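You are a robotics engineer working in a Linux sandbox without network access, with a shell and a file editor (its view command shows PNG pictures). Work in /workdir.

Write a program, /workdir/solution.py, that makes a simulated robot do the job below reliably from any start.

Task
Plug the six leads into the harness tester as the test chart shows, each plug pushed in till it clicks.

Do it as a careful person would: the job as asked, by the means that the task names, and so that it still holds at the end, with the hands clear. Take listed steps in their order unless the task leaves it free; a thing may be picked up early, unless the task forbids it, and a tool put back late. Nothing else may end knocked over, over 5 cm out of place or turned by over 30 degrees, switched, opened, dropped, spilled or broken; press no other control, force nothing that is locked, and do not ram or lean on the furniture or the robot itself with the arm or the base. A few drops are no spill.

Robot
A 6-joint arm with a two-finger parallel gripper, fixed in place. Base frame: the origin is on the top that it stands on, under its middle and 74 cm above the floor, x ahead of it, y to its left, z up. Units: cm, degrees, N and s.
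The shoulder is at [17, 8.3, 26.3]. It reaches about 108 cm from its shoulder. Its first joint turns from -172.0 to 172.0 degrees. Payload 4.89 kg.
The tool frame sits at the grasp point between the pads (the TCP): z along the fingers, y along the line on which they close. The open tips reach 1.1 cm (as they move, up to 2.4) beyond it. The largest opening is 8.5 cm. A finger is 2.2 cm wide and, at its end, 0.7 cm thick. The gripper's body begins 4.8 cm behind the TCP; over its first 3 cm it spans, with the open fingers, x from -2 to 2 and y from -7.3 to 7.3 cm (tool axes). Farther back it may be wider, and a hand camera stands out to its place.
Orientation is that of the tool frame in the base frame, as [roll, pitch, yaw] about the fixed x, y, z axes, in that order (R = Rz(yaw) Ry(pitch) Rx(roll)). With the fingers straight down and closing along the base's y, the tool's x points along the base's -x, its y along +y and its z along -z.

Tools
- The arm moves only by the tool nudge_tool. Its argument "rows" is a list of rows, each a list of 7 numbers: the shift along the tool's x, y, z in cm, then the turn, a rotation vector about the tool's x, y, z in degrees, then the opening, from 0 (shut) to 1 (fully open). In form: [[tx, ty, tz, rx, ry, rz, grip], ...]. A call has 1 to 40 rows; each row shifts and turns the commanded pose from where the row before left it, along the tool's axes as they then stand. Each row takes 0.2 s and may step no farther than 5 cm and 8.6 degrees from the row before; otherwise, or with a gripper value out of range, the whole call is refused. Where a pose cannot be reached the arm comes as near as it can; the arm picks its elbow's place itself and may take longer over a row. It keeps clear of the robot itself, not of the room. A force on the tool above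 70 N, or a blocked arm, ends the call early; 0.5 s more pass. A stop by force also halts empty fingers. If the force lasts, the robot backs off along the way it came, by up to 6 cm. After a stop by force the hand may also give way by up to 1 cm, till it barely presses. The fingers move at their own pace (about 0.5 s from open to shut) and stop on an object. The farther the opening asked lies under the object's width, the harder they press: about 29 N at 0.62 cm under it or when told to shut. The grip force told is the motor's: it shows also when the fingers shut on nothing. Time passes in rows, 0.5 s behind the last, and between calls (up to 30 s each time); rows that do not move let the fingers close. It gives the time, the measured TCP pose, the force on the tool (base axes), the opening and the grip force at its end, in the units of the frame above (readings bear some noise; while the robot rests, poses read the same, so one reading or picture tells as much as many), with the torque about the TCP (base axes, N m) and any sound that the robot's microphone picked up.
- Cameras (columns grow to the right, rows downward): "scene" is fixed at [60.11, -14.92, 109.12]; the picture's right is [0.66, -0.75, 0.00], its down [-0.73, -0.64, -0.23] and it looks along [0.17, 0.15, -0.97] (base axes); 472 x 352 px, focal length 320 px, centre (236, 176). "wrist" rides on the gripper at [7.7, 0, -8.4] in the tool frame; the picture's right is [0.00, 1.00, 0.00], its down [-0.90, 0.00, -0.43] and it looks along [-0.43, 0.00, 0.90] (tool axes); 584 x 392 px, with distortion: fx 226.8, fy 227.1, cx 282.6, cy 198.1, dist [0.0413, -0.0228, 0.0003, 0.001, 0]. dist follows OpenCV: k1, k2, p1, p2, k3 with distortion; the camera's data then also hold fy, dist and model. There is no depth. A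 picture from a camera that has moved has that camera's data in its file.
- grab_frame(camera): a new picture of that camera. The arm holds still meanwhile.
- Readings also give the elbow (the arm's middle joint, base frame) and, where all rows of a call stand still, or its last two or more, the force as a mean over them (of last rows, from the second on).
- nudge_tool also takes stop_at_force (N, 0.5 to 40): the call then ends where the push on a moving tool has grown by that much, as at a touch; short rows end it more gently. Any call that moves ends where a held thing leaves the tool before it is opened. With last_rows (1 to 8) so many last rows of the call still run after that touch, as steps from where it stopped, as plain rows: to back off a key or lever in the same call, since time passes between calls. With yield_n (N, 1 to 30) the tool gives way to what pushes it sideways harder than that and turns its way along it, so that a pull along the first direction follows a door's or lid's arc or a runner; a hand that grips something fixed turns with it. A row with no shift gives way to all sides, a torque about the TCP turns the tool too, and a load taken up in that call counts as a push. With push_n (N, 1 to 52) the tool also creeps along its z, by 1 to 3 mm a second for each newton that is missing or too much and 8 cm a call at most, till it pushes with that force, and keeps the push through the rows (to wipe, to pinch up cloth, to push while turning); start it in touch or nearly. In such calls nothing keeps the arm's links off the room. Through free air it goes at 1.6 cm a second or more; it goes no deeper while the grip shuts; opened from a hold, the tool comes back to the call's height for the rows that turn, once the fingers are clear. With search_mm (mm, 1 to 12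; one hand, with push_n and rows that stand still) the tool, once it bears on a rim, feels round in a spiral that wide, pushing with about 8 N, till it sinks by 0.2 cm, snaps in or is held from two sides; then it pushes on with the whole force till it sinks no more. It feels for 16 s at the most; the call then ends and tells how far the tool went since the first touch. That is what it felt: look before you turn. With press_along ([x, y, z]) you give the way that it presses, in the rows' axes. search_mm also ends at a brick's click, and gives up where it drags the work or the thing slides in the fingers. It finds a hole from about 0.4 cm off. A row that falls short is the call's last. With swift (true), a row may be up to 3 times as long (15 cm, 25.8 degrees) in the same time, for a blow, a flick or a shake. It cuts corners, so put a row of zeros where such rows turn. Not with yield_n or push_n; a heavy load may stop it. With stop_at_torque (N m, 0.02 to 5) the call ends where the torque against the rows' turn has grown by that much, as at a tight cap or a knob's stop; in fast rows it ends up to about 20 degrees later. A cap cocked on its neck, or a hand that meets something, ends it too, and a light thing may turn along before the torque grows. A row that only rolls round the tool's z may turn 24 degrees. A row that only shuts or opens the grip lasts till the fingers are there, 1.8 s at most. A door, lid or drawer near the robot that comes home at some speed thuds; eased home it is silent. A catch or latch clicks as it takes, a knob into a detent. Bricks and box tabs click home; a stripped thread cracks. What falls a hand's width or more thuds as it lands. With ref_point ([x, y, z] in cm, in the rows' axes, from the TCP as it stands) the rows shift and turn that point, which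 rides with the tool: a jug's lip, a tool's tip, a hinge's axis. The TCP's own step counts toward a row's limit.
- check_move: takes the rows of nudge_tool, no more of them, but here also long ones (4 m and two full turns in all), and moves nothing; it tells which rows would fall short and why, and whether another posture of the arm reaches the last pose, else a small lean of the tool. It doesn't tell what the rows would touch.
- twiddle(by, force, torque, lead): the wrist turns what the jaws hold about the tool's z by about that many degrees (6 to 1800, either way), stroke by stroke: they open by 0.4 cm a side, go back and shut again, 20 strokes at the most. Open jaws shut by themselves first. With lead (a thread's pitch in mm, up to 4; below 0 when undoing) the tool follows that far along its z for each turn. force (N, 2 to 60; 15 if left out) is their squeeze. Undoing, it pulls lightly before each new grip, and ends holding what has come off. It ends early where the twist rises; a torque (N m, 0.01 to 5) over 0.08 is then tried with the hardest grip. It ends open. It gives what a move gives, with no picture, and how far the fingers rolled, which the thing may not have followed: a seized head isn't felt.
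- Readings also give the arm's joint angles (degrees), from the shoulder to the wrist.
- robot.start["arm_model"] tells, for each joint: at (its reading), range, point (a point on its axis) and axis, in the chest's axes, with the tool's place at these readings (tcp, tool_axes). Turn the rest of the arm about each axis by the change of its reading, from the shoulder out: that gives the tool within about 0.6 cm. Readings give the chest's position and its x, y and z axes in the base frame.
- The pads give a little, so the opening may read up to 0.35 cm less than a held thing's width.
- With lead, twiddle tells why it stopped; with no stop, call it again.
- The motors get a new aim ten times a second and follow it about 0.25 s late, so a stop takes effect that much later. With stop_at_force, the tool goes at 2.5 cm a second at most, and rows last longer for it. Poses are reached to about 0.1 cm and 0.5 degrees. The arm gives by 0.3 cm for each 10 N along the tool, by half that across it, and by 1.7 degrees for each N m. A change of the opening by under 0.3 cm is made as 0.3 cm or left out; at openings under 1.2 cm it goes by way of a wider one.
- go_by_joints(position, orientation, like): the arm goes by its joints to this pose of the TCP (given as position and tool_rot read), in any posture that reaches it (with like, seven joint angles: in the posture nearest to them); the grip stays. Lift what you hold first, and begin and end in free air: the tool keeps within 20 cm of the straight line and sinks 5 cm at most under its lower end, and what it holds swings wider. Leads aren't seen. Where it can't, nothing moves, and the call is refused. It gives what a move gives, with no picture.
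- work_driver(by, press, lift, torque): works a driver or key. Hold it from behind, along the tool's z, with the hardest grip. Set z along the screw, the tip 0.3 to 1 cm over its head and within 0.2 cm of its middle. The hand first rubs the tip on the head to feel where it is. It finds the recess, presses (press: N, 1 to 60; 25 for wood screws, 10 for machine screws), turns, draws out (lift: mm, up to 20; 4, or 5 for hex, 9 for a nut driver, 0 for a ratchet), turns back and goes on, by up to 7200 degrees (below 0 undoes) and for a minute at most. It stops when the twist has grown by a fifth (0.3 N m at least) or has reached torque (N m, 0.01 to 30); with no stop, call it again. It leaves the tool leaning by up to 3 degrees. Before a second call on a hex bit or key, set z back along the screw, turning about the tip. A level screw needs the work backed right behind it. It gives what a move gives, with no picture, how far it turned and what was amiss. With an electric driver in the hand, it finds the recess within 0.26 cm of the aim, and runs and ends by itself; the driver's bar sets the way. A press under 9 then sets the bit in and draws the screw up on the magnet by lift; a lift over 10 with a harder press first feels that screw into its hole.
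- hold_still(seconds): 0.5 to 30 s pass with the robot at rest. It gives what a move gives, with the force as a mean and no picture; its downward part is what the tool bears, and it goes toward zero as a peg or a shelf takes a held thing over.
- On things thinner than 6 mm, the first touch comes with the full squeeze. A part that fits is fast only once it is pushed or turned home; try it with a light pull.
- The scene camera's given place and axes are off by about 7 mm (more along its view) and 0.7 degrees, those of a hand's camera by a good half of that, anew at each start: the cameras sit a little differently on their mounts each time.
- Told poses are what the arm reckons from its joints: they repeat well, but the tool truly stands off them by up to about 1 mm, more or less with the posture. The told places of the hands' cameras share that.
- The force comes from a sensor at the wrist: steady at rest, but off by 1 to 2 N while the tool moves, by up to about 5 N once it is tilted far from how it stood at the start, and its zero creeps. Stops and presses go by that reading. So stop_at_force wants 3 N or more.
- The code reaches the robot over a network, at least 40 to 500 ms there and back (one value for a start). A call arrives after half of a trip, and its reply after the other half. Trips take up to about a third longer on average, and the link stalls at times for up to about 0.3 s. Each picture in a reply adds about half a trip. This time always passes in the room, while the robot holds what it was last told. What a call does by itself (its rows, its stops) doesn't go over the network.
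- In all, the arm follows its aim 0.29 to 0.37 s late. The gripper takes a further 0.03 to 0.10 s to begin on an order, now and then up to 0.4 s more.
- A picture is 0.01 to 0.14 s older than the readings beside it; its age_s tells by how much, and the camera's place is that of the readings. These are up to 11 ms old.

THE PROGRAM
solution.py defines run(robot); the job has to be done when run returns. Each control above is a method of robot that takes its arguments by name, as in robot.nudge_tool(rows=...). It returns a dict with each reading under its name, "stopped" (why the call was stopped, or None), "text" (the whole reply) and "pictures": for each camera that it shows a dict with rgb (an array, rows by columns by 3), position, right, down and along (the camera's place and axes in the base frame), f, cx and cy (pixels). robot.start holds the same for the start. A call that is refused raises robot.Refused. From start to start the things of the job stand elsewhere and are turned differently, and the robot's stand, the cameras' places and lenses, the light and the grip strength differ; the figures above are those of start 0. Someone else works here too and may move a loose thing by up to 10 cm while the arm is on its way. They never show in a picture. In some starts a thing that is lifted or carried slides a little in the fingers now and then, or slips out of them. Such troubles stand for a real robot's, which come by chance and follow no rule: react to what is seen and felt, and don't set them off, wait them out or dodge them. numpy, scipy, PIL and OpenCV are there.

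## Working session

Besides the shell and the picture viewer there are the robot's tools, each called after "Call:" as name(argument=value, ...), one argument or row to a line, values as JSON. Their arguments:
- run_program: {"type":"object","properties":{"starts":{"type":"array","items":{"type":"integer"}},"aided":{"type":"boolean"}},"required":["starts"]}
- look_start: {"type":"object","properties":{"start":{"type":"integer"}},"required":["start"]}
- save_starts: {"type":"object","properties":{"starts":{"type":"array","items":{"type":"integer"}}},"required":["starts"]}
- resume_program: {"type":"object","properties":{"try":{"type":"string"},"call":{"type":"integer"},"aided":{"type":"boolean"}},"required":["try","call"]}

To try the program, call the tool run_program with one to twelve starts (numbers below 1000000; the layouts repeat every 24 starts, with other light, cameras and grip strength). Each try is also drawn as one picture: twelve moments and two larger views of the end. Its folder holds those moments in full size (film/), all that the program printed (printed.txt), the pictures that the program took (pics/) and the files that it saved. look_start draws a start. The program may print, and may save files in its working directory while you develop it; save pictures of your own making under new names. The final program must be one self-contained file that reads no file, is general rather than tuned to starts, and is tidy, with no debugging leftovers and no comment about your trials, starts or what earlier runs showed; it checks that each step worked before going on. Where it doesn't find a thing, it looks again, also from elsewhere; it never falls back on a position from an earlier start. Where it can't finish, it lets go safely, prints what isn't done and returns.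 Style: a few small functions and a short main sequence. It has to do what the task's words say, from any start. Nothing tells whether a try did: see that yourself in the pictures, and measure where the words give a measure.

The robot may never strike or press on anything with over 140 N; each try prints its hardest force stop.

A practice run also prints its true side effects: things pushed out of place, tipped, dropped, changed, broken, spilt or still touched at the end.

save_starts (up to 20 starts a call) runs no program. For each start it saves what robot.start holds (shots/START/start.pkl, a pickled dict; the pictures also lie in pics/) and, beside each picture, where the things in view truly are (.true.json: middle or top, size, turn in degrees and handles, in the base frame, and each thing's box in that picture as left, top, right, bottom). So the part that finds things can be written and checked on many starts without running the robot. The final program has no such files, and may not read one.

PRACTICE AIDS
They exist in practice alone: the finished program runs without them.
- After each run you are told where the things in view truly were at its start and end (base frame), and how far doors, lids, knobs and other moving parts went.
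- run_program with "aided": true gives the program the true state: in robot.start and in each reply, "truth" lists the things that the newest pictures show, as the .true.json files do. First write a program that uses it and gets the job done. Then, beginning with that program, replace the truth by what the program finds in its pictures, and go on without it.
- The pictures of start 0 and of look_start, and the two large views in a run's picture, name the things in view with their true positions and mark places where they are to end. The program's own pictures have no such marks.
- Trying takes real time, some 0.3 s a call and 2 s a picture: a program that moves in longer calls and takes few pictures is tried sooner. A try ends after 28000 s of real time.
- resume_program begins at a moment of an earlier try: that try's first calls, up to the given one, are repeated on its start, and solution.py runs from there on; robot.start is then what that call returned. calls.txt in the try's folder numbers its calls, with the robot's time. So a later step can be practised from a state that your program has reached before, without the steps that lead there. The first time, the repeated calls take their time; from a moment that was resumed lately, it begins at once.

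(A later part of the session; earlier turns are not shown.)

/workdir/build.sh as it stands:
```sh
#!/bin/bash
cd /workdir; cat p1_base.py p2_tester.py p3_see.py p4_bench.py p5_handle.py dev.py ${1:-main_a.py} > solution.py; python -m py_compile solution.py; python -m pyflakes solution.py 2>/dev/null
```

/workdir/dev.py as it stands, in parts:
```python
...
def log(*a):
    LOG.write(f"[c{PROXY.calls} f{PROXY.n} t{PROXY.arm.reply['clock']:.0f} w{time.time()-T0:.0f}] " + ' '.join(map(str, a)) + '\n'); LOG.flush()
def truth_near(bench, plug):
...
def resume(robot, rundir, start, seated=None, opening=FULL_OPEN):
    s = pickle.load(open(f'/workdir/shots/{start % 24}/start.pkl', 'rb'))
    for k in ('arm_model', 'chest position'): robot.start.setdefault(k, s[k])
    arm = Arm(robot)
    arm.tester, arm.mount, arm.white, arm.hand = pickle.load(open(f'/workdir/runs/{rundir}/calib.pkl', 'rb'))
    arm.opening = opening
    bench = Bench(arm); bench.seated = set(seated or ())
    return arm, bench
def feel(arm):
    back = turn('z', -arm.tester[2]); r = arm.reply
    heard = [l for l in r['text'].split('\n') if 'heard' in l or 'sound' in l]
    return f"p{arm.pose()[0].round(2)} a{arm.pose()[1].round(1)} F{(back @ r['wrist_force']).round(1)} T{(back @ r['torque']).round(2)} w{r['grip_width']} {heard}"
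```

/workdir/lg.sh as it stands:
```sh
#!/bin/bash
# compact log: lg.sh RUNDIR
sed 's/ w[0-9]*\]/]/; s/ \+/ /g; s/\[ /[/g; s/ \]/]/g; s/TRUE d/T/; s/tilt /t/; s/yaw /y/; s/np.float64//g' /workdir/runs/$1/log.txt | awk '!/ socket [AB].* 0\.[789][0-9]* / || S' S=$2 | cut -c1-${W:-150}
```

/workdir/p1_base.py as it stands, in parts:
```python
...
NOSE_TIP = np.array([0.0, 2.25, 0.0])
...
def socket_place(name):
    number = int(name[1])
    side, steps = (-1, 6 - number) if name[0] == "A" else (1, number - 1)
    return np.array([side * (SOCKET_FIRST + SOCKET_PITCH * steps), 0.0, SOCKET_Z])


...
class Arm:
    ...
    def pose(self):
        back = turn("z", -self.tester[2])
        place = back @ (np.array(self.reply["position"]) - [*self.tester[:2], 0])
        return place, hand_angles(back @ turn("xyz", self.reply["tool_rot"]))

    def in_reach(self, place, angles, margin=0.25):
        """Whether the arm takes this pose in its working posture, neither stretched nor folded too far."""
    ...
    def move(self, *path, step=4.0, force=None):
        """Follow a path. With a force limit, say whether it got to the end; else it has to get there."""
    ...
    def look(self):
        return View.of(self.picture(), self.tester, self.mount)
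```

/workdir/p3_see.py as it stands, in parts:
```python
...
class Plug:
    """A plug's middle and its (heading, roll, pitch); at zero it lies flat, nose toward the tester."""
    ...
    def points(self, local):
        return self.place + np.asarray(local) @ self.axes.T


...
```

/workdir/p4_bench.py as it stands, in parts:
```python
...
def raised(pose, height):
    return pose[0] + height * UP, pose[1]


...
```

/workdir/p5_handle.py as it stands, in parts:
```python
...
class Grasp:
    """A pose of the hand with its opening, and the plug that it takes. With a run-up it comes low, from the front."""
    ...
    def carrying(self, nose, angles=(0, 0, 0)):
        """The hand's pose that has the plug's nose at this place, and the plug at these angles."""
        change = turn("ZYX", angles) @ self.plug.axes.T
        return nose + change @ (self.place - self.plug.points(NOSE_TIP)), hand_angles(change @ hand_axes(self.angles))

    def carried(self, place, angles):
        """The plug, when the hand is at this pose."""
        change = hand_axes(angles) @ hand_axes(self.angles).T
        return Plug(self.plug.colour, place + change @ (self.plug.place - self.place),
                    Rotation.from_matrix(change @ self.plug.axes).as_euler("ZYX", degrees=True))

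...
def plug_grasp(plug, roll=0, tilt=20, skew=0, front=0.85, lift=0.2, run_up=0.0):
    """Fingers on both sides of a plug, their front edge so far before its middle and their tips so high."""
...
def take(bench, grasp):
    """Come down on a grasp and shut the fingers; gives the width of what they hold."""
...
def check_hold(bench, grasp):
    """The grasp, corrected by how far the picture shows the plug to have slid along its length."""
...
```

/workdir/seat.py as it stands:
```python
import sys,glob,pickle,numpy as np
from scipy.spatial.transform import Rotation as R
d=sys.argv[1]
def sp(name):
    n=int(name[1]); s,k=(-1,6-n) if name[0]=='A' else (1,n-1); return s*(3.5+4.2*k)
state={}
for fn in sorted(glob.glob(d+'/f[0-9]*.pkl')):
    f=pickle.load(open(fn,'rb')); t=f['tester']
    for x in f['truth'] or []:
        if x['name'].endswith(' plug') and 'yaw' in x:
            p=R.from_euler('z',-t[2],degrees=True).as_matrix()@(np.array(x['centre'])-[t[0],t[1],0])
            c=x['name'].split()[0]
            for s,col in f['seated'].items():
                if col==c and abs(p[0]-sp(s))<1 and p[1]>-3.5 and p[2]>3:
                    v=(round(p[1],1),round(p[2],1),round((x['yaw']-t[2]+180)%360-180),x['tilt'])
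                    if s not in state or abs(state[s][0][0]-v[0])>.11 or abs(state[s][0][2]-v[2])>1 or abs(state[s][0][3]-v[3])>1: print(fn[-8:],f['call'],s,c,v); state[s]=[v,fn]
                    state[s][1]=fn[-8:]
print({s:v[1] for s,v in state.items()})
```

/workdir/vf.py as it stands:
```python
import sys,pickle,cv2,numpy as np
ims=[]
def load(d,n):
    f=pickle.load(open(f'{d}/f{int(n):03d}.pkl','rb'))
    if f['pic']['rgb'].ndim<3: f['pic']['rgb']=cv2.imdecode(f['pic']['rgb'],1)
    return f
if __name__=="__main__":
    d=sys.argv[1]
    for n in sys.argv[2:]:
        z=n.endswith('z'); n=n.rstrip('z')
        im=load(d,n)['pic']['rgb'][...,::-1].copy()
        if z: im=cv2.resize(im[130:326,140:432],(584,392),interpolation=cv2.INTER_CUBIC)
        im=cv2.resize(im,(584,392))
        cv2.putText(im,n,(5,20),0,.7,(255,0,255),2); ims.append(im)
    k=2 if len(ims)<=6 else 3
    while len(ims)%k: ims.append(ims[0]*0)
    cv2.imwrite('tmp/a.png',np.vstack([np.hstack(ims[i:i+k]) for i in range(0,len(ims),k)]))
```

```bash
cd /workdir && sed -n '124,130p;417,420p;451,456p;487,490p' runs/017_start3/calls.txt | cut -c1-220; ./lg.sh 017_start2 | grep -v "push B6\|socket\|{" | head -64 | cut -c1-135
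```

```text
124 240.1 s nudge_tool
125 246.3 s nudge_tool
126 249.1 s nudge_tool
127 250.2 s nudge_tool
128 253.4 s nudge_tool
129 254.9 s nudge_tool
130 255.0 s grab_frame
417 843.5 s nudge_tool
418 846.1 s nudge_tool
419 847.2 s nudge_tool
420 850.1 s nudge_tool
451 914.9 s nudge_tool
452 915.9 s nudge_tool
453 917.1 s nudge_tool
454 920.5 s nudge_tool
455 923.7 s nudge_tool
456 923.8 s grab_frame
487 976.7 s nudge_tool
488 979.2 s nudge_tool
489 980.4 s nudge_tool
490 983.5 s nudge_tool
[c33 f13 t53] plug red A1 [4.1 -3.97 0.8] [1.1 0. 0.] 0.82 0.1 T[-0.09 -0.09 0.] y1 t90 z [0.0, 1.6]
[c37 f13 t62] grasp [1.1 0. 42.] 2.75 run-up 0 0.1 1.92
[c38 f14 t62] hold 1.92 slid 0.0 0.77 T[-0.01 -0.12 0.] y0 t90 z [0.0, 1.6]
[c41 f15 t84] hold 1.92 slid 0.0 0.77 T[-0.01 -0.11 0.05] y0 t90 z [5.1, 6.8]
[c43 f15 t91] push A1 (0, 0, 0) [-0.04 0.86 -0.08] 1.88 ['snap'] True
[c51 f18 t102] plug red B2 [2.83 -12.33 0.8] [-53.4 0. 0.] 0.84 0.1 T[-0.11 -0.14 0.1] y-53 t86 z [-0.1, 1.8]
[c55 f18 t112] grasp [-53.4 0. 22.] 2.75 run-up 0 0.1 1.92
[c56 f19 t112] hold 1.92 slid -0.06 0.79 T[-0.15 -0.07 0.12] y-53 t86 z [-0.1, 1.8]
[c58 f20 t120] hold 1.88 slid -0.09 0.74 T[0.06 -0.09 0.07] y0 t86 z [5.0, 6.9]
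[c60 f20 t127] push B2 (0, 0, 0) [-0.06 0.38 -0.03] 1.92 [] True
[c61 f20 t130] push B2 (0, 0, 6) [-0.07 0.81 0.02] 1.92 ['snap'] True
[c75 f26 t155] plug orange B6 [-2.78 -14.2 0.8] [-27.8 0. 0.] 0.85 0.79 T[-0.1 -0.07 0.] y-28 t90 z [0.0, 1.6]
[c79 f28 t160] pull orange 0.32 0.12 [-4.8 -18. 2.5] [-28. 0. 5.] lift 0.7 to [-5.1 -18.6 0.8] [-28. 0. 0.]
[c83 f28 t170] pinch 0.32
[c98 f34 t196] plug orange B6 [-4.6 -18.42 0.8] [-27.3 0. 0.] 0.84 0.49 T[-0.07 -0.15 0.1] y-27 t88 z [0.0, 1.7]
[c103 f34 t208] grasp [-27.3 -9. 10.] 2.75 run-up 2 0.49 2.0
[c104 f35 t208] hold 2.0 slid -0.02 0.69 T[-0.03 -0.05 -0.08] y-27 t89 z [0.0, 1.7]
[c107 f36 t229] hold 2.0 slid 0.01 0.68 T[-0.02 -0.03 -0.02] y0 t88 z [4.8, 6.6]
[c121 f36 t268] failed the plug did not click into B6
[c122 f36 t270] lay down [1. -18.5 0.8] [-47. 0. 0.] 0
[c124 f36 t288] TROUBLE the plug did not click into B6
[c141 f43 t313] plug orange B6 [1.13 -18.62 0.8] [-42.5 0. 0.] 0.82 0.53 T[-0.1 -0.15 0.2] y-42 t89 z [0.1, 1.9]
[c145 f43 t322] grasp [-42.5 -9. 15.] 2.75 run-up 0 0.53 1.96
[c146 f44 t322] hold 1.96 slid 0.03 0.75 T[-0.11 -0. 0.14] y-42 t91 z [0.0, 1.8]
[c149 f45 t342] hold 1.96 slid -0.08 0.69 T[-0.09 -0.13 0.19] y0 t92 z [5.2, 7.0]
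[c163 f45 t381] failed the plug did not click into B6
[c164 f45 t383] lay down [6.2 -13.1 0.8] [-42. 0. 0.] 0
[c166 f45 t398] TROUBLE the plug did not click into B6
[c183 f52 t422] plug orange B6 [6.55 -12.5 0.8] [-9.7 0. 0.] 0.84 0.1 T[-0.12 -0.16 0.1] y-10 t87 z [0.0, 1.8]
[c187 f52 t431] grasp [-9.7 -9. 15.] 2.75 run-up 0 0.1 1.96
[c188 f53 t431] hold 1.96 slid -0.09 0.7 T[-0.02 -0.17 0.05] y-9 t89 z [0.0, 1.8]
[c190 f54 t447] hold 1.96 slid -0.01 0.69 T[-0.02 0.01 0.06] y1 t88 z [4.9, 6.7]
[c204 f54 t486] failed the plug did not click into B6
[c205 f54 t488] lay down [11.5 -13.3 0.8] [-29. 0. 0.] 0
[c207 f54 t500] TROUBLE the plug did not click into B6
[c224 f61 t524] plug orange A5 [-6.51 -11.11 0.8] [53.7 0. 0.] 0.81 0.64 T[-0.07 -0.06 0.] y54 t90 z [0.0, 1.6]
[c229 f61 t538] grasp [53.7 0. 10.] 2.75 run-up 4 0.64 1.92
[c230 f62 t538] hold 1.92 slid 0.01 0.71 T[-0.03 0.06 0.08] y53 t90 z [0.0, 1.7]
[c231 f62 t544] p[-7.11 -14.71 9.81] a[19.6 -0.4 10.6] F[0.7 1.8 -1.1] T[0.22 0.03 0.03] w1.92 [] stopped in row 15: the force on the t
[c231 f62 t544] failed the orange lead was caught or dropped on the way
[c231 f62 t544] lay down [4.5 -13. 0.8] [34. 0. 0.] 0
[c232 f62 t548] lay down [1. -13.5 0.8] [44. 0. 0.] 0
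[c233 f62 t548] ['heard: pop']
[c234 f62 t554] TROUBLE the orange lead was caught or dropped on the way
[c251 f69 t578] plug orange A5 [0.81 -12.5 0.8] [16.6 0. 0.] 0.83 0.16 T[-0.08 -0.07 0.] y17 t90 z [0.0, 1.6]
[c255 f71 t583] pull orange 0.45 0.23 [1.8 -15.7 2.5] [17. 0. 5.] lift 4.0 to [7.7 -18.3 0.8] [-3. 0. 0.]
[c259 f71 t594] pinch 0.71
[c259 f71 t594] TROUBLE the orange cable was not pinched alone
[c276 f78 t617] plug orange A5 [0.86 -12.46 0.8] [18.1 0. 0.] 0.83 0.22 T[-0.04 -0.11 0.] y18 t90 z [0.0, 1.6]
[c280 f78 t626] grasp [18.1 0. 10.] 2.75 run-up 0 0.22 1.92
[c281 f79 t626] hold 1.92 slid -0.09 0.73 T[0.05 -0.11 0.05] y18 t89 z [0.0, 1.6]
[c283 f80 t638] hold 1.88 slid -0.01 0.69 T[0.04 -0.06 0.06] y0 t90 z [5.1, 6.7]
[c285 f80 t646] push A5 (0, 0, 0) [-0.09 0.75 -0.1] 1.88 ['snap'] True
[c293 f83 t656] plug orange B6 [12.67 -11.67 0.8] [-34.2 0. 0.] 0.85 0.51 T[-0.04 -0.08 0.] y-34 t90 z [0.0, 1.6]
[c298 f83 t669] grasp [-34.2 -9. 15.] 2.75 run-up 4 0.51 1.96
[c299 f84 t669] hold 1.96 slid -0.17 0.68 T[-0.16 -0.22 -0.06] y-33 t90 z [0.0, 1.6]
[c300 f84 t669] stopped: stopped in row 5: the held thing left the tool; the commanded pose is now the measured one
[c300 f84 t672] p[11.87 -12.09 6.72] a[-34. -8.8 15.1] F[0. -0.1 0.6] T[0.02 0. -0.01] w0.0 [] stopped in row 5: the held thing left th
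[c300 f84 t672] failed the orange lead was caught or dropped on the way
[c300 f84 t672] TROUBLE the orange lead was caught or dropped on the way
[c313 f89 t690] plug orange B6 [12.54 -10.83 0.8] [-37.6 0. 0.] 0.85 0.51 T[-0.12 -0.12 0.] y-38 t90 z [0.0, 1.6]
[c318 f89 t702] grasp [-37.6 -9. 15.] 2.75 run-up 4 0.51 1.96
[c319 f90 t702] hold 1.96 slid -0.0 0.71 T[-0.1 -0.01 -0.05] y-36 t90 z [0.0, 1.7]
[c321 f91 t713] hold 1.96 slid -0.02 0.69 T[0.01 -0.08 -0.] y1 t90 z [4.9, 6.6]
```

```bash
cd /workdir && ./lg.sh 017_start2 | grep "push B6" | cut -c1-75 | awk 'NR<=14 || NR>21' ; ./lg.sh 017_start2 | grep -v "push B6\|socket\|{\|hold" | sed -n '47,100p' | cut -c1-125
```

```text
[c109 f36 t236] push B6 (0, 0, 0) [-0. 0.16 -0.02] 1.96 [] True
[c111 f36 t241] push B6 (0, 0, 0) [-0.04 0.01 0.18] 1.92 [] True
[c113 f36 t246] push B6 (0, 0, 0) [-0.03 0.08 -0.07] 1.92 [] True
[c115 f36 t252] push B6 (0, 0, 0) [0.32 0.04 -0.21] 1.92 [] True
[c117 f36 t257] push B6 (0, 0, 0) [-0.2 0.03 0.07] 1.92 [] True
[c119 f36 t263] push B6 (0, 0, 0) [-0.01 0.04 0.47] 1.92 [] True
[c121 f36 t268] push B6 (0, 0, 0) [-0. 0.03 -0.59] 1.92 [] True
[c151 f45 t348] push B6 (0, 0, 0) [-0.02 0.02 -0.15] 1.92 [] True
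[c153 f45 t353] push B6 (0, 0, 0) [-0.01 -0.03 0.35] 1.92 [] True
[c155 f45 t359] push B6 (0, 0, 0) [-0.01 0.12 -0.25] 1.92 [] True
[c157 f45 t364] push B6 (0, 0, 0) [0.3 -0.01 -0.09] 1.92 [] True
[c159 f45 t370] push B6 (0, 0, 0) [-0.29 0.01 0.02] 1.92 [] True
[c161 f45 t375] push B6 (0, 0, 0) [0.03 -0.01 0.5] 1.92 [] True
[c163 f45 t381] push B6 (0, 0, 0) [-0.01 0. -0.51] 1.92 [] True
[c323 f91 t720] push B6 (0, 0, 0) [0.01 0.13 0.01] 1.96 [] True
[c325 f91 t725] push B6 (0, 0, 0) [-0.02 -0.04 0.16] 1.92 [] True
[c327 f91 t730] push B6 (0, 0, 0) [0.05 -0.01 -0.24] 1.92 [] True
[c329 f91 t735] push B6 (0, 0, 0) [0.2 -0.02 -0.01] 1.92 [] True
[c331 f91 t741] push B6 (0, 0, 0) [-0.19 0.03 0.04] 1.92 [] True
[c333 f91 t746] push B6 (0, 0, 0) [-0.05 -0.01 0.47] 1.92 [] True
[c335 f91 t752] push B6 (0, 0, 0) [-0.05 0.02 -0.65] 1.92 [] True
[c377 f103 t855] push B6 (0, 0, 0) [-0.01 0.9 -0.06] 1.96 ['snap'] True
[c313 f89 t690] plug orange B6 [12.54 -10.83 0.8] [-37.6 0. 0.] 0.85 0.51 T[-0.12 -0.12 0.] y-38 t90 z [0.0, 1.6]
[c318 f89 t702] grasp [-37.6 -9. 15.] 2.75 run-up 4 0.51 1.96
[c335 f91 t752] failed the plug did not click into B6
[c336 f91 t754] lay down [13. -14.3 0.8] [-48. 0. 0.] 0
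[c338 f91 t766] TROUBLE the plug did not click into B6
[c351 f96 t785] plug orange B6 [13. -14.21 0.8] [-44.5 0. 0.] 0.84 0.21 T[-0.08 -0.05 0.] y-45 t89 z [0.0, 1.7]
[c355 f98 t790] pull orange 0.39 0.15 [10.1 -17.1 2.5] [131. 0. 5.] lift 4.0 to [11.3 -19.5 0.8] [-55. 0. 0.]
[c359 f98 t803] pinch 0.36
[c368 f101 t826] plug orange B6 [11.52 -19.79 0.8] [-56.3 0. 0.] 0.84 0.11 T[-0.09 -0.06 0.] y-56 t89 z [0.0, 1.7]
[c372 f101 t835] grasp [-56.3 -9. 15.] 2.75 run-up 0 0.11 2.0
[c391 f109 t880] plug yellow A3 [19.01 -18.41 0.8] [-4.3 0. 0.] 0.9 0.35 T[-0.07 -0.13 0.] y-5 t90 z [0.0, 1.6]
[c395 f109 t889] grasp [-4.3 0. 42.] 2.75 run-up 0 0.35 1.92
[c401 f111 t920] push A3 (0, 0, 0) [-0.08 0.85 -0.07] 1.88 ['snap'] True
[c409 f114 t932] plug yellow B4 [18.33 -18.92 0.8] [-85.7 0. 0.] 0.89 0.06 T[-0. -0.03 0.] y-86 t90 z [0.0, 1.6]
[c413 f114 t943] grasp [-85.7 0. 32.] 2.75 run-up 0 0.06 1.88
[c418 f116 t960] push B4 (0, 0, 0) [-0.09 0.83 -0.05] 1.88 ['snap'] True
[c432 f122 t983] plug black A6 [11.76 -14.67 0.98] [-67. 0. -7.5] 0.79 0.78 T[-0.04 -0.08 0.02] y-67 t83 z [-0.1, 2.1]
[c436 f124 t990] pull black 0.86 0.53 [6.9 -15.7 2.5] [85. 0. 5.] lift 4.0 to [15. -16. 0.8] [-77. 0. 0.]
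[c440 f124 t1002] pinch 0.32
[c457 f131 t1036] plug black A6 [12.86 -15.47 0.8] [-78.7 0. 0.] 0.58 0.69 T[-0.13 -0.08 0.2] y-75 t81 z [-0.1, 2.1]
[c462 f131 t1050] grasp [-78.7 0. 22.] 2.75 run-up 6 0.69 1.92
[c467 f133 t1072] push A6 (0, 0, 0) [-0.08 0.35 -0.01] 1.92 [] True
[c468 f133 t1076] push A6 (0, 0, 6) [-0.09 0.87 0.06] 1.92 ['snap'] True
[c476 f136 t1089] plug black B3 [12.1 -18.8 0.8] [-90. 0. 0.] 0.79 0.24 T[-0.17 -0.05 0.1] y-89 t85 z [-0.1, 1.9]
[c480 f136 t1100] grasp [-90. -0. 22.] 2.75 run-up 0 0.24 1.92
[c485 f138 t1116] push B3 (0, 0, 0) [-0.09 0.43 0.05] 1.88 [] True
[c486 f138 t1120] push B3 (0, 0, 6) [-0.09 0.86 0.11] 1.88 ['snap'] True
[c500 f144 t1141] plug white B5 [-10.43 -16.92 0.8] [82. 0. 0.] 0.81 0.86 T[-0.04 -0.06 0.] y-98 t90 z [0.0, 1.6]
[c504 f146 t1148] pull white 0.77 0.39 [5.8 -18.3 2.5] [82. 0. 5.] lift 0.7 to [-8.3 -19.7 0.8] [92. 0. 0.]
[c508 f146 t1161] pinch 0.36
[c517 f149 t1178] plug white B5 [-8.3 -17.09 0.8] [76.3 0. 0.] 0.7 0.87 T[-0.07 0.01 0.] y-102 t90 z [0.0, 1.6]
[c522 f149 t1193] grasp [76.3 0. 22.] 2.75 run-up 6 0.87 1.92
[c528 f151 t1221] push B5 (0, 0, 0) [-0.08 0.82 -0.08] 1.88 ['snap'] True
[c536 f154 t1234] plug white A4 [-8.78 -19.23 0.8] [110.2 0. 0.] 0.82 0.06 T[0.01 -0.05 0.2] y67 t90 z [0.0, 1.9]
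[c540 f154 t1247] grasp [110.2 0. 10.] 2.75 run-up 0 0.06 1.6
[c540 f154 t1247] TROUBLE the white plug is not square in the fingers
[c553 f159 t1270] plug white A4 [-8.75 -19.19 0.8] [112.6 0. 0.] 0.82 0.07 T[-0.01 -0.09 0.2] y26 t91 z [0.0, 2.0]
[c557 f159 t1284] grasp [112.6 0. 10.] 2.75 run-up 0 0.07 1.6
[c558 f160 t1284] failed the white plug lies on its side or edge
[c558 f160 t1284] lay down [-6.8 -23.8 0.8] [132. 0. 0.] 35
[c560 f160 t1294] TROUBLE the white plug lies on its side or edge
[c573 f165 t1318] plug white A4 [-7.97 -23.28 0.8] [138.2 0. 0.] 0.89 0.16 T[0.01 -0.1 0.] y138 t91 z [0.0, 1.6]
[c577 f167 t1327] pull white 0.62 0.12 [-5.9 -21. 2.5] [-42. 0. 5.] lift 0.7 to [-4.2 -26.6 0.8] [158. 0. 0.]
[c581 f167 t1338] pinch 0.64
[c581 f167 t1338] TROUBLE the white cable was not pinched alone
[c594 f172 t1359] plug white A4 [-7.99 -23.29 0.8] [139.4 0. 0.] 0.89 0.14 T[-0.08 -0.09 0.] y140 t91 z [0.0, 1.6]
[c598 f172 t1372] grasp [139.4 0. 32.] 2.75 run-up 0 0.14 1.92
[c603 f174 t1390] push A4 (0, 0, 0) [-0.06 0.94 -0.] 1.88 ['snap'] True
[c617 f180 t1415] plug blue B1 [-31.69 -8.07 0.8] [-31.6 0. 0.] 0.88 0.46 T[-0.09 -0.04 0.] y-31 t90 z [0.0, 1.6]
[c621 f180 t1424] grasp [-17.6 0. 42.] 3.31 run-up 0 0.46 1.92
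[c627 f182 t1455] push B1 (0, 0, 0) [-0.02 0.16 0.04] 1.88 [] True
[c629 f182 t1461] push B1 (0, 0, 0) [0.03 0.23 0.23] 1.92 [] True
[c631 f182 t1467] push B1 (0, 0, 0) [-0.1 1.12 -0.21] 1.88 ['snap'] True
[c641 f186 t1482] plug blue A2 [-20.78 -15.47 0.8] [73.1 0. 0.] 0.88 0.05 T[-0.09 -0.13 0.] y73 t90 z [0.0, 1.6]
```

```bash
cd /workdir && ./lg.sh 017_start2 1| grep -v "push B6\|socket.* None\|socket.* -\?0\.[01]\|{\|hold" | sed -n '101,125p' | cut -c1-125;  ./lg.sh 017_start2 | grep -c "plug red"; ./lg.sh 017_start2 | grep "plug red\|pull red" | tail -4; ./lg.sh 017_start2 | grep "{" | head -4; python seat.py runs/017_start2 | grep "A1\|B2"; python vf.py runs/017_start2 61 62 63 195 ; ls runs/017_start2/film
```

```text
[c645 f186 t1493] grasp [73.1 0. 22.] 2.75 run-up 0 0.05 1.88
[c650 f188 t1508] push A2 (0, 0, 0) [-0.07 0.74 -0.02] 1.88 ['snap'] True
[c670 f195 t1534] reseat B2 1.92
[c671 f195 t1537] push B2 (0, 0, 0) [-0.07 0.83 -0.03] 1.92 [] True
[c672 f195 t1540] push B2 (0, 0, 6) [-0.07 0.78 0.01] 1.88 [] True
[c673 f195 t1544] push B2 (0, 0, -6) [-0.07 0.77 -0.07] 1.88 [] True
[c674 f195 t1547] push B2 (4.5, 0, 0) [-0.08 0.78 -0.04] 1.88 [] True
[c675 f195 t1550] push B2 (-4.5, 0, 0) [-0.04 0.77 -0.02] 1.92 [] True
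[c676 f195 t1554] push B2 (0, 6, 0) [-0.07 0.82 -0.03] 1.88 [] True
[c677 f195 t1556] push B2 (0, -6, 0) [-0.08 0.82 -0.01] 1.88 [] True
[c678 f195 t1556] ['heard: pop']
[c679 f195 t1563] push B2 (0, 0, 0) [-0.07 0.83 -0.05] 1.92 ['snap'] True
[c711 f210 t1619] plug red A1 [-17.47 -1.75 0.88] [56.7 -0. -7.2] 0.35 None T[-0.02 -0.14 0.12] y56 t81 z [-0.1, 2.2]
[c739 f224 t1666] plug red A1 [-17.45 -1.77 0.92] [56.1 -0. -8.1] 0.35 None T[-0.04 -0.12 0.08] y56 t81 z [-0.1, 2.2]
[c767 f238 t1718] TROUBLE the red plug is no longer there
[c796 f252 t1767] plug red A1 [-17.45 -1.76 0.89] [57.1 -0. -6.7] 0.36 None T[-0.04 -0.13 0.11] y56 t81 z [-0.1, 2.2]
[c824 f266 t1812] plug red A1 [-17.45 -1.76 0.92] [56.4 -0. -7.6] 0.35 None T[-0.04 -0.13 0.08] y56 t81 z [-0.1, 2.2]
[c852 f280 t1858] plug red A1 [-17.46 -1.74 0.91] [56.3 -0. -7.3] 0.35 None T[-0.03 -0.15 0.09] y56 t81 z [-0.1, 2.2]
[c880 f294 t1907] TROUBLE the red plug is no longer there
[c909 f308 t1956] plug red A1 [-17.46 -1.75 0.9] [56.6 -0. -7.4] 0.35 None T[-0.03 -0.14 0.1] y56 t81 z [-0.1, 2.2]
[c937 f322 t2004] TROUBLE the red plug is no longer there
[c986 f346 t2079] TROUBLE the red plug is no longer there
[c1015 f360 t2127] TROUBLE the red plug is no longer there
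[c1044 f374 t2173] plug red A1 [-17.45 -1.75 0.88] [56.8 -0. -6.8] 0.35 None T[-0.04 -0.14 0.12] y56 t81 z [-0.1, 2.2]
[c1072 f388 t2218] TROUBLE the red plug is no longer there
17
[c1213 f458 t2452] plug red A1 [-17.46 -1.76 0.94] [56.2 -0. -7.1] 0.35 None T[-0.03 -0.13 0.06] y56 t81 z [-0.1, 2.2]
[c1261 f482 t2525] plug red A1 [-17.46 -1.76 0.89] [56.5 -0. -7.7] 0.36 None T[-0.03 -0.13 0.11] y56 t81 z [-0.1, 2.2]
[c1405 f552 t2767] plug red A1 [-17.46 -1.75 0.89] [56. -0. -8.] 0.35 None T[-0.03 -0.14 0.11] y56 t81 z [-0.1, 2.2]
[c1433 f566 t2814] plug red A1 [-17.45 -1.74 0.88] [55.9 -0. -6.6] 0.35 None T[-0.04 -0.15 0.12] y56 t81 z [-0.1, 2.2]
[c27 f10 t40] {'red': ([(4, -4, 1), (10, -4, 1)],), 'blue': ([(-32, -8, -31), (-37, -5, -31)],), 'yellow': ([(19, -18, -4), (25, -19, -5)],), 'white':
[c69 f23 t144] {'blue': ([(-32, -8, -31), (-37, -5, -31)],), 'yellow': ([(19, -18, -4), (25, -19, -6)],), 'white': ([(-18, -17, 26), (-13, -14, 25)], 
[c385 f106 t869] {'blue': ([(-32, -8, -31), (-37, -5, -31)],), 'yellow': ([(19, -18, -3), (25, -19, -4)],), 'white': ([(-10, -17, 73), (-9, -19, 109)]
[c426 f119 t972] {'blue': ([(-32, -8, -31), (-37, -5, -31)],), 'white': ([(-10, -17, 76), (-9, -19, 118)],), 'black': ([(14, -17, -74), (12, -15, -68)
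f016.pkl 47 A1 red (np.float64(-1.5), np.float64(4.6), 0, 90)
f021.pkl 65 B2 red (np.float64(-1.5), np.float64(4.5), 0, 92)
f063.pkl 239 B2 red (np.float64(-1.8), np.float64(4.7), -7, 87)
f091.pkl 321 B2 red (np.float64(-1.8), np.float64(4.7), -5, 87)
f162.pkl 567 B2 red (np.float64(-1.8), np.float64(4.7), -4, 89)
f196.pkl 683 B2 red (np.float64(-1.5), np.float64(4.6), 0, 90)
{'A1': 'f060.pkl', 'B2': 'f602.pkl', 'A5': 'f601.pkl', 'B6': 'f603.pkl', 'B4': 'f603.pkl', 'A3': 'f600.pkl', 'A6': 'f602.pkl', 'B3': 'f603.pkl', 'B5': 'f603.pkl', 'A4': 'f603.pkl', 'B1': 'f603.pkl', 'A2': 'f600.pkl'}
00_0s.png
01_53s.png
02_158s.png
03_268s.png
04_426s.png
05_654s.png
06_1009s.png
07_1247s.png
08_1534s.png
09_1893s.png
10_2586s.png
11_2936s.png
```

View /workdir/tmp/a.png

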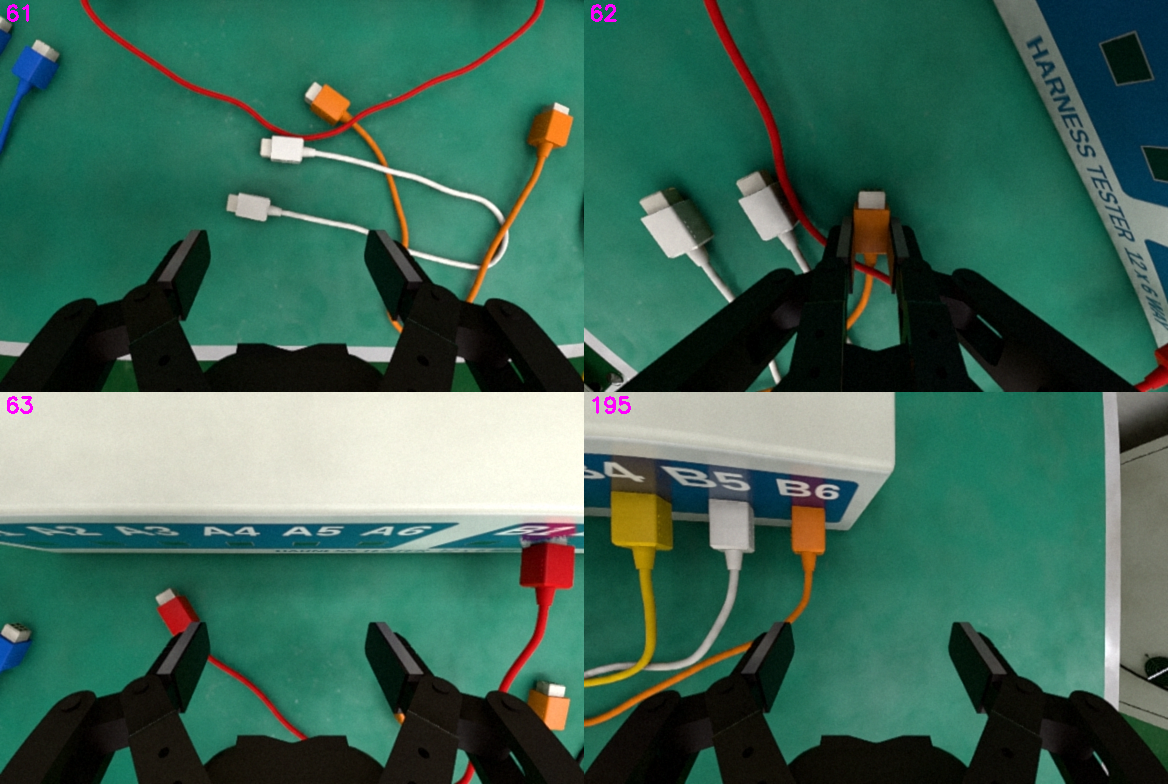

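```bash
cd /workdir && python vf.py runs/017_start3 39 42 140 141; python seat.py runs/017_start3 | sed 's/np.float64//g' | cut -c1-80 | head -40
```

```text
f016.pkl 47 A1 red ((-1.4), (4.6), 0, 89)
f021.pkl 65 B2 red ((-1.4), (4.6), 0, 89)
f042.pkl 130 B2 red ((-1.7), (4.7), -7, 87)
f061.pkl 187 B2 red ((-1.7), (4.7), -5, 88)
f062.pkl 193 B6 orange ((-1.5), (4.7), 1, 88)
f067.pkl 210 A5 orange ((-1.4), (4.7), 1, 88)
f075.pkl 234 A3 yellow ((-1.4), (4.6), 0, 90)
f086.pkl 271 B4 yellow ((-1.5), (4.7), 0, 88)
f094.pkl 295 B5 white ((-1.4), (4.6), 0, 90)
f105.pkl 332 A4 white ((-1.4), (4.6), 0, 90)
f121.pkl 386 B1 blue ((-1.4), (4.6), 0, 91)
f126.pkl 403 A2 blue ((-1.4), (4.6), 0, 90)
f133.pkl 432 B2 red ((-1.4), (4.6), 1, 90)
f141.pkl 456 A2 blue ((-1.8), (4.7), 7, 87)
f146.pkl 473 A2 blue ((-1.9), (4.5), 5, 92)
f153.pkl 502 A2 blue ((-1.4), (4.5), 0, 93)
f184.pkl 607 B1 blue ((-1.4), (4.6), 0, 89)
{'A1': 'f190.pkl', 'B2': 'f190.pkl', 'B6': 'f190.pkl', 'A5': 'f190.pkl', 'A3': '
```

View /workdir/tmp/a.png

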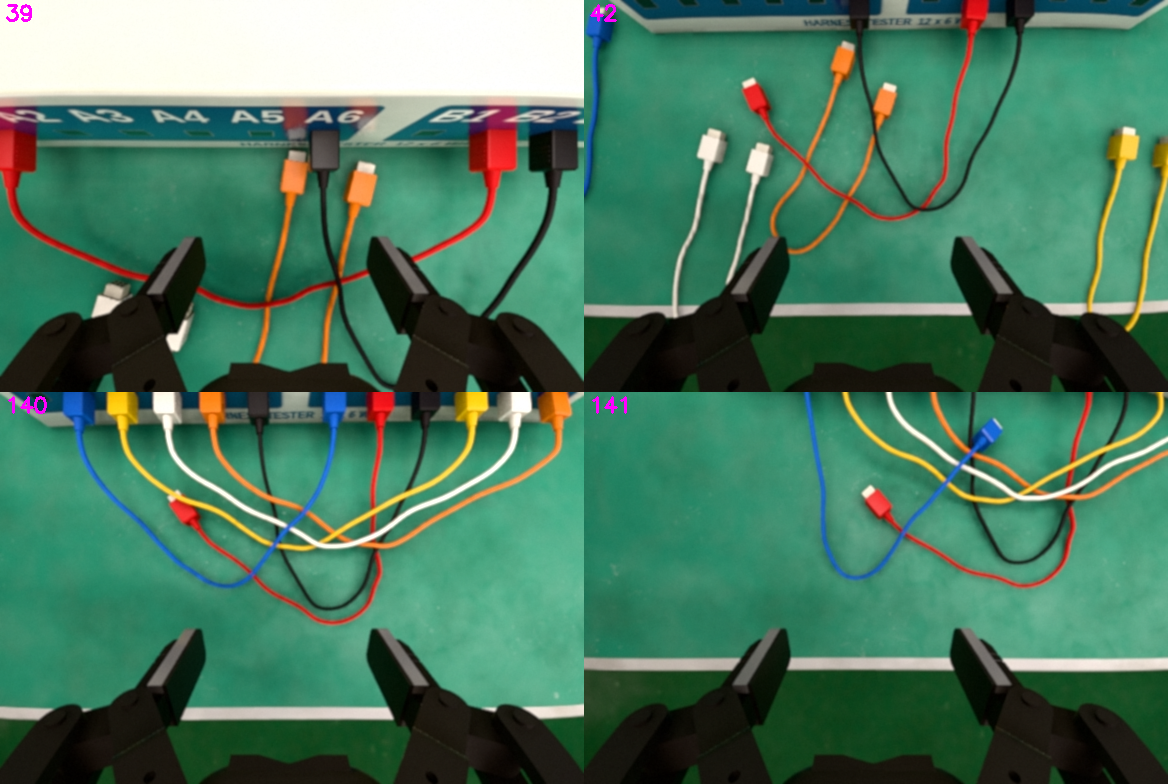

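```bash
cd /workdir
cat > main_x.py <<'EOF'
def run(robot):
    arm, bench = resume(robot, '017_start2', 2, ['A1', 'B2'], 0.0)
    mouth = socket_place('B6')
    grasp = Grasp(*arm.pose(), 2.75, Plug('orange', mouth + [0, -3.2, 1.2] - NOSE_TIP, np.zeros(3)))
    log(feel(arm))
    for z in (0.3, 0.15, 0, -0.15, -0.3):
        row = []
        for x in (-0.3, -0.15, 0, 0.15, 0.3):
            nose = grasp.carried(*arm.pose()).points(NOSE_TIP)
            out = [grasp.carrying(nose * [1, 0, 1] + [0, -0.45, 0])] if nose[1] > -0.45 else []
            arm.move(*out, grasp.carrying(mouth + [x, -0.45, z]), step=0.5, force=25)
            n0 = grasp.carried(*arm.pose()).points(NOSE_TIP) - mouth
            arm.move(grasp.carrying(mouth + [x, 0.42, z]), step=0.1, force=5)
            n = grasp.carried(*arm.pose()).points(NOSE_TIP) - mouth
            row.append(f"({n0[0]:.2f},{n0[2]:.2f})->{n[1]:.2f}{'s' if arm.reply['stopped'] else ' '} w{arm.reply['grip_width']}")
        arm.look()
        print(z, *row, truth_near(bench, grasp.carried(*arm.pose())), arm.sounds)
EOF
./build.sh main_x.py
```

```text
(no output)
```

Call:
resume_program(
  try="017_start2",
  call=107,
  aided=true,
)

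```text
start 2: the program ran to its end; ended at 335 s after 55 calls; force stops 0; side effects: ht orange b is still touched; picture: runs/018_start2/film.png
truly, at the start (base frame, cm): red lead middle [83.2, 3.5, 0.3]; red plug middle [80.1, 15.5, 0.8], turned 1.0 degrees; red plug middle [85.7, 15.7, 0.8], turned 1.0 degrees; blue lead middle [35.6, 2.6, 0.3]; blue plug middle [39.5, 14.4, 0.8], turned -31.0 degrees; blue plug middle [44.3, 11.5, 0.8], turned -31.0 degrees; yellow lead middle [97.0, -11.2, 0.3]; yellow plug middle [94.9, 1.0, 0.8], turned -3.0 degrees; yellow plug middle [100.5, 0.7, 0.8], turned -3.0 degrees; white lead middle [65.4, -7.1, 0.5]; white plug middle [57.6, 2.6, 0.8], turned 27.0 degrees; white plug middle [62.8, 5.1, 0.8], turned 25.0 degrees; orange lead middle [65.2, -3.7, 0.4]; orange plug middle [70.4, 7.5, 0.8], turned -37.0 degrees; orange plug middle [74.9, 4.1, 0.8], turned -37.0 degrees; black lead middle [97.7, 2.7, 0.4]
truly, at the end (base frame, cm): red lead middle [67.6, 9.9, 2.6]; blue lead middle [35.6, 2.6, 0.3]; blue plug middle [44.3, 11.5, 0.8], turned -31.0 degrees; yellow lead middle [97.0, -11.2, 0.3]; white lead middle [76.2, -1.6, 0.4]; white plug middle [62.3, 0.0, 0.8], turned 72.0 degrees; white plug middle [67.9, 4.6, 0.9], turned 88.0 degrees; orange lead middle [87.7, 4.5, 1.4]; orange plug middle [68.8, 8.1, 0.8], turned 55.0 degrees; orange plug middle [100.9, 17.2, 4.2], turned 0.0 degrees; black lead middle [97.7, 2.7, 0.4]; black plug middle [98.5, 12.9, 0.8], turned 9.0 degrees; test chart middle [72.1, 42.4, 18.5], turned 1.0 degrees
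0.3 (-0.28,0.28)->-0.00s w1.96 (-0.18,0.32)->0.01s w1.96 (0.07,0.38)->0.15s w1.96 (0.14,0.36)->-0.02s w1.96 (0.31,0.41)->0.01s w1.96 TRUE d[-0.08 -0.1  -0.16] yaw 0 tilt 86 z [3.8, 5.8] []
0.15 (-0.39,0.17)->0.02s w1.96 (-0.20,0.10)->0.17s w1.96 (-0.11,0.01)->-0.01s w1.92 (0.06,0.07)->0.08s w1.92 (0.29,0.17)->0.01s w1.92 TRUE d[-0.03 -0.1  -0.16] yaw 0 tilt 87 z [3.7, 5.7] []
0 (-0.30,-0.05)->0.01s w1.92 (-0.17,-0.02)->0.07s w1.92 (0.03,0.08)->0.08s w1.92 (0.11,0.02)->0.07s w1.92 (0.29,-0.13)->0.02s w1.92 TRUE d[-0.12 -0.11 -0.11] yaw 0 tilt 87 z [3.4, 5.5] []
-0.15 (-0.33,-0.08)->0.04s w1.92 (-0.18,-0.12)->0.06s w1.92 (-0.05,-0.17)->0.07s w1.92 (0.18,-0.15)->0.05s w1.92 (0.29,-0.14)->0.03s w1.92 TRUE d[-0.06 -0.11 -0.08] yaw 0 tilt 86 z [3.3, 5.4] []
-0.3 (-0.35,-0.27)->0.00s w1.92 (-0.17,-0.37)->0.04s w1.92 (-0.02,-0.36)->0.05s w1.92 (0.15,-0.26)->0.03s w1.92 (0.31,-0.24)->0.02s w1.92 TRUE d[-0.05 -0.11 -0.13] yaw 0 tilt 87 z [3.2, 5.2] []
```

```bash
cd /workdir && cat > main_x.py <<'EOF'
def run(robot):
    arm, bench = resume(robot, '017_start2', 2, ['A1', 'B2'], 8.5)
    mouth = socket_place('B6')
    plug = Plug('orange', np.array([6.55, -12.5, 0.8]), np.array([-9.7, 0, 0]))
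    grasp = plug_grasp(plug, 0, 42)
    print(take(bench, grasp))
    for lean in [(-6, 0, 0), (-5.5, 0, 0), (-5, -1, 0), (-4, -2, 0), (-3, -3, 0), (-2, -4, 0)]:
        print(lean, [arm.in_reach(*grasp.carrying(mouth + [0, 0.85, 0], lean), margin=m) for m in (0, 0.1, 0.2, 0.3)])
    arm.move(raised(grasp.pose, 7), grasp.carrying(mouth + [-3, -8, 3], (-7, 0, 0)), grasp.carrying(mouth + [0, -3, 1], (-7, 0, 0)), step=1.0)
    grasp = check_hold(bench, grasp)
    for lean in [(-6.2, 0, 0), (-5.2, -1, 0), (-4.2, -2, 0), (-3.2, -3, 0), (-2.2, -4, 0)]:
        row = []
        for x, z in ((0, 0), (0, 0.2), (0, -0.2)):
            nose = grasp.carried(*arm.pose()).points(NOSE_TIP)
            now = grasp.carried(*arm.pose()).angles
            out = [grasp.carrying(nose * [1, 0, 1] + [0, -0.6, 0], now)] if nose[1] > -0.6 else []
            arm.move(*out, grasp.carrying(mouth + [x, -0.6, z], lean), step=0.5, force=25)
            n0 = grasp.carried(*arm.pose()).points(NOSE_TIP) - mouth
            a0 = grasp.carried(*arm.pose()).angles
            arm.sounds.clear()
            arm.move(grasp.carrying(mouth + [x, 2.3, z], lean), step=0.15, force=22)
            n = grasp.carried(*arm.pose()).points(NOSE_TIP) - mouth
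            row.append(f"({n0[0]:.2f},{n0[2]:.2f}){a0.round(1)}->{n[1]:.2f}{arm.sounds}")
        arm.look()
        print(lean, *row, truth_near(bench, grasp.carried(*arm.pose())))
EOF
./build.sh main_x.py
```

```text
(no output)
```

Call:
resume_program(
  try="017_start2",
  call=183,
  aided=true,
)

```text
start 2: the program ran to its end; ended at 525 s after 41 calls; force stops 0; side effects: ht orange b is still touched; picture: runs/019_start2/film.png
truly, at the start (base frame, cm): red lead middle [83.2, 3.5, 0.3]; red plug middle [80.1, 15.5, 0.8], turned 1.0 degrees; red plug middle [85.7, 15.7, 0.8], turned 1.0 degrees; blue lead middle [35.6, 2.6, 0.3]; blue plug middle [39.5, 14.4, 0.8], turned -31.0 degrees; blue plug middle [44.3, 11.5, 0.8], turned -31.0 degrees; yellow lead middle [97.0, -11.2, 0.3]; yellow plug middle [94.9, 1.0, 0.8], turned -3.0 degrees; yellow plug middle [100.5, 0.7, 0.8], turned -3.0 degrees; white lead middle [65.4, -7.1, 0.5]; white plug middle [57.6, 2.6, 0.8], turned 27.0 degrees; white plug middle [62.8, 5.1, 0.8], turned 25.0 degrees; orange lead middle [65.2, -3.7, 0.4]; orange plug middle [70.4, 7.5, 0.8], turned -37.0 degrees; orange plug middle [74.9, 4.1, 0.8], turned -37.0 degrees; black lead middle [97.7, 2.7, 0.4]
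truly, at the end (base frame, cm): red lead middle [67.6, 9.9, 2.5]; red plug middle [83.7, 18.1, 4.5], turned 0.0 degrees; blue lead middle [35.6, 2.6, 0.3]; blue plug middle [44.3, 11.5, 0.8], turned -31.0 degrees; yellow lead middle [97.0, -11.2, 0.3]; white lead middle [75.2, 0.9, 0.4]; white plug middle [62.4, 0.0, 0.8], turned 79.0 degrees; white plug middle [64.1, 5.2, 0.8], turned 85.0 degrees; orange lead middle [88.1, 4.8, 1.6]; orange plug middle [100.5, 17.5, 4.7], turned -1.0 degrees; black lead middle [97.7, 2.7, 0.4]; black plug middle [98.5, 12.9, 0.8], turned 9.0 degrees; test chart middle [72.1, 42.4, 18.5], turned 1.0 degrees
1.92
(-6, 0, 0) [np.True_, np.True_, np.False_, np.False_]
(-5.5, 0, 0) [np.True_, np.False_, np.False_, np.False_]
(-5, -1, 0) [np.True_, np.True_, np.False_, np.False_]
(-4, -2, 0) [np.True_, np.True_, np.False_, np.False_]
(-3, -3, 0) [np.True_, np.True_, np.False_, np.False_]
(-2, -4, 0) [np.True_, np.True_, np.False_, np.False_]
(-6.2, 0, 0) (-0.05,-0.09)[-6.  -0.2  0. ]->0.47[] (0.04,0.19)[-6.3 -0.1  0.5]->-0.05[] (0.03,-0.26)[-6.1 -0.1  0.5]->0.50[] TRUE d[-0.01 -0.1   0.11] yaw -6 tilt 88 z [3.8, 5.6]
(-5.2, -1, 0) (-0.06,-0.17)[-5.3 -0.4  0.1]->0.66[] (0.03,0.14)[-5.2 -1.3  0.3]->-0.02[] (-0.05,-0.27)[-5.2 -1.   0.2]->0.88['snap'] TRUE d[ 0.01 -0.17  0.1 ] yaw -4 tilt 90 z [3.8, 5.4]
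(-4.2, -2, 0) (-0.08,-0.02)[-4.1 -2.   0.7]->0.72[] (-0.02,0.14)[-3.9 -2.   0.5]->0.02[] (-0.07,-0.24)[-4.3 -1.8  0.5]->0.91['snap'] TRUE d[-0.01 -0.21  0.11] yaw -3 tilt 90 z [3.8, 5.4]
(-3.2, -3, 0) (-0.10,-0.23)[-3.3 -2.8  0.3]->0.94['snap'] (0.06,0.36)[-3.2 -3.3  0.8]->0.06[] (-0.03,-0.20)[-3.2 -2.8  0.3]->0.56[] TRUE d[-0.02 -0.15  0.12] yaw -3 tilt 91 z [3.7, 5.4]
(-2.2, -4, 0) (-0.08,-0.20)[-2.2 -3.7  1.1]->0.51[] (-0.06,-0.12)[-2.  -3.8  0. ]->0.54[] (-0.06,0.04)[-2.4 -4.1  1.4]->0.43[] TRUE d[ 0.03 -0.22  0.06] yaw -1 tilt 87 z [3.8, 5.7]
```

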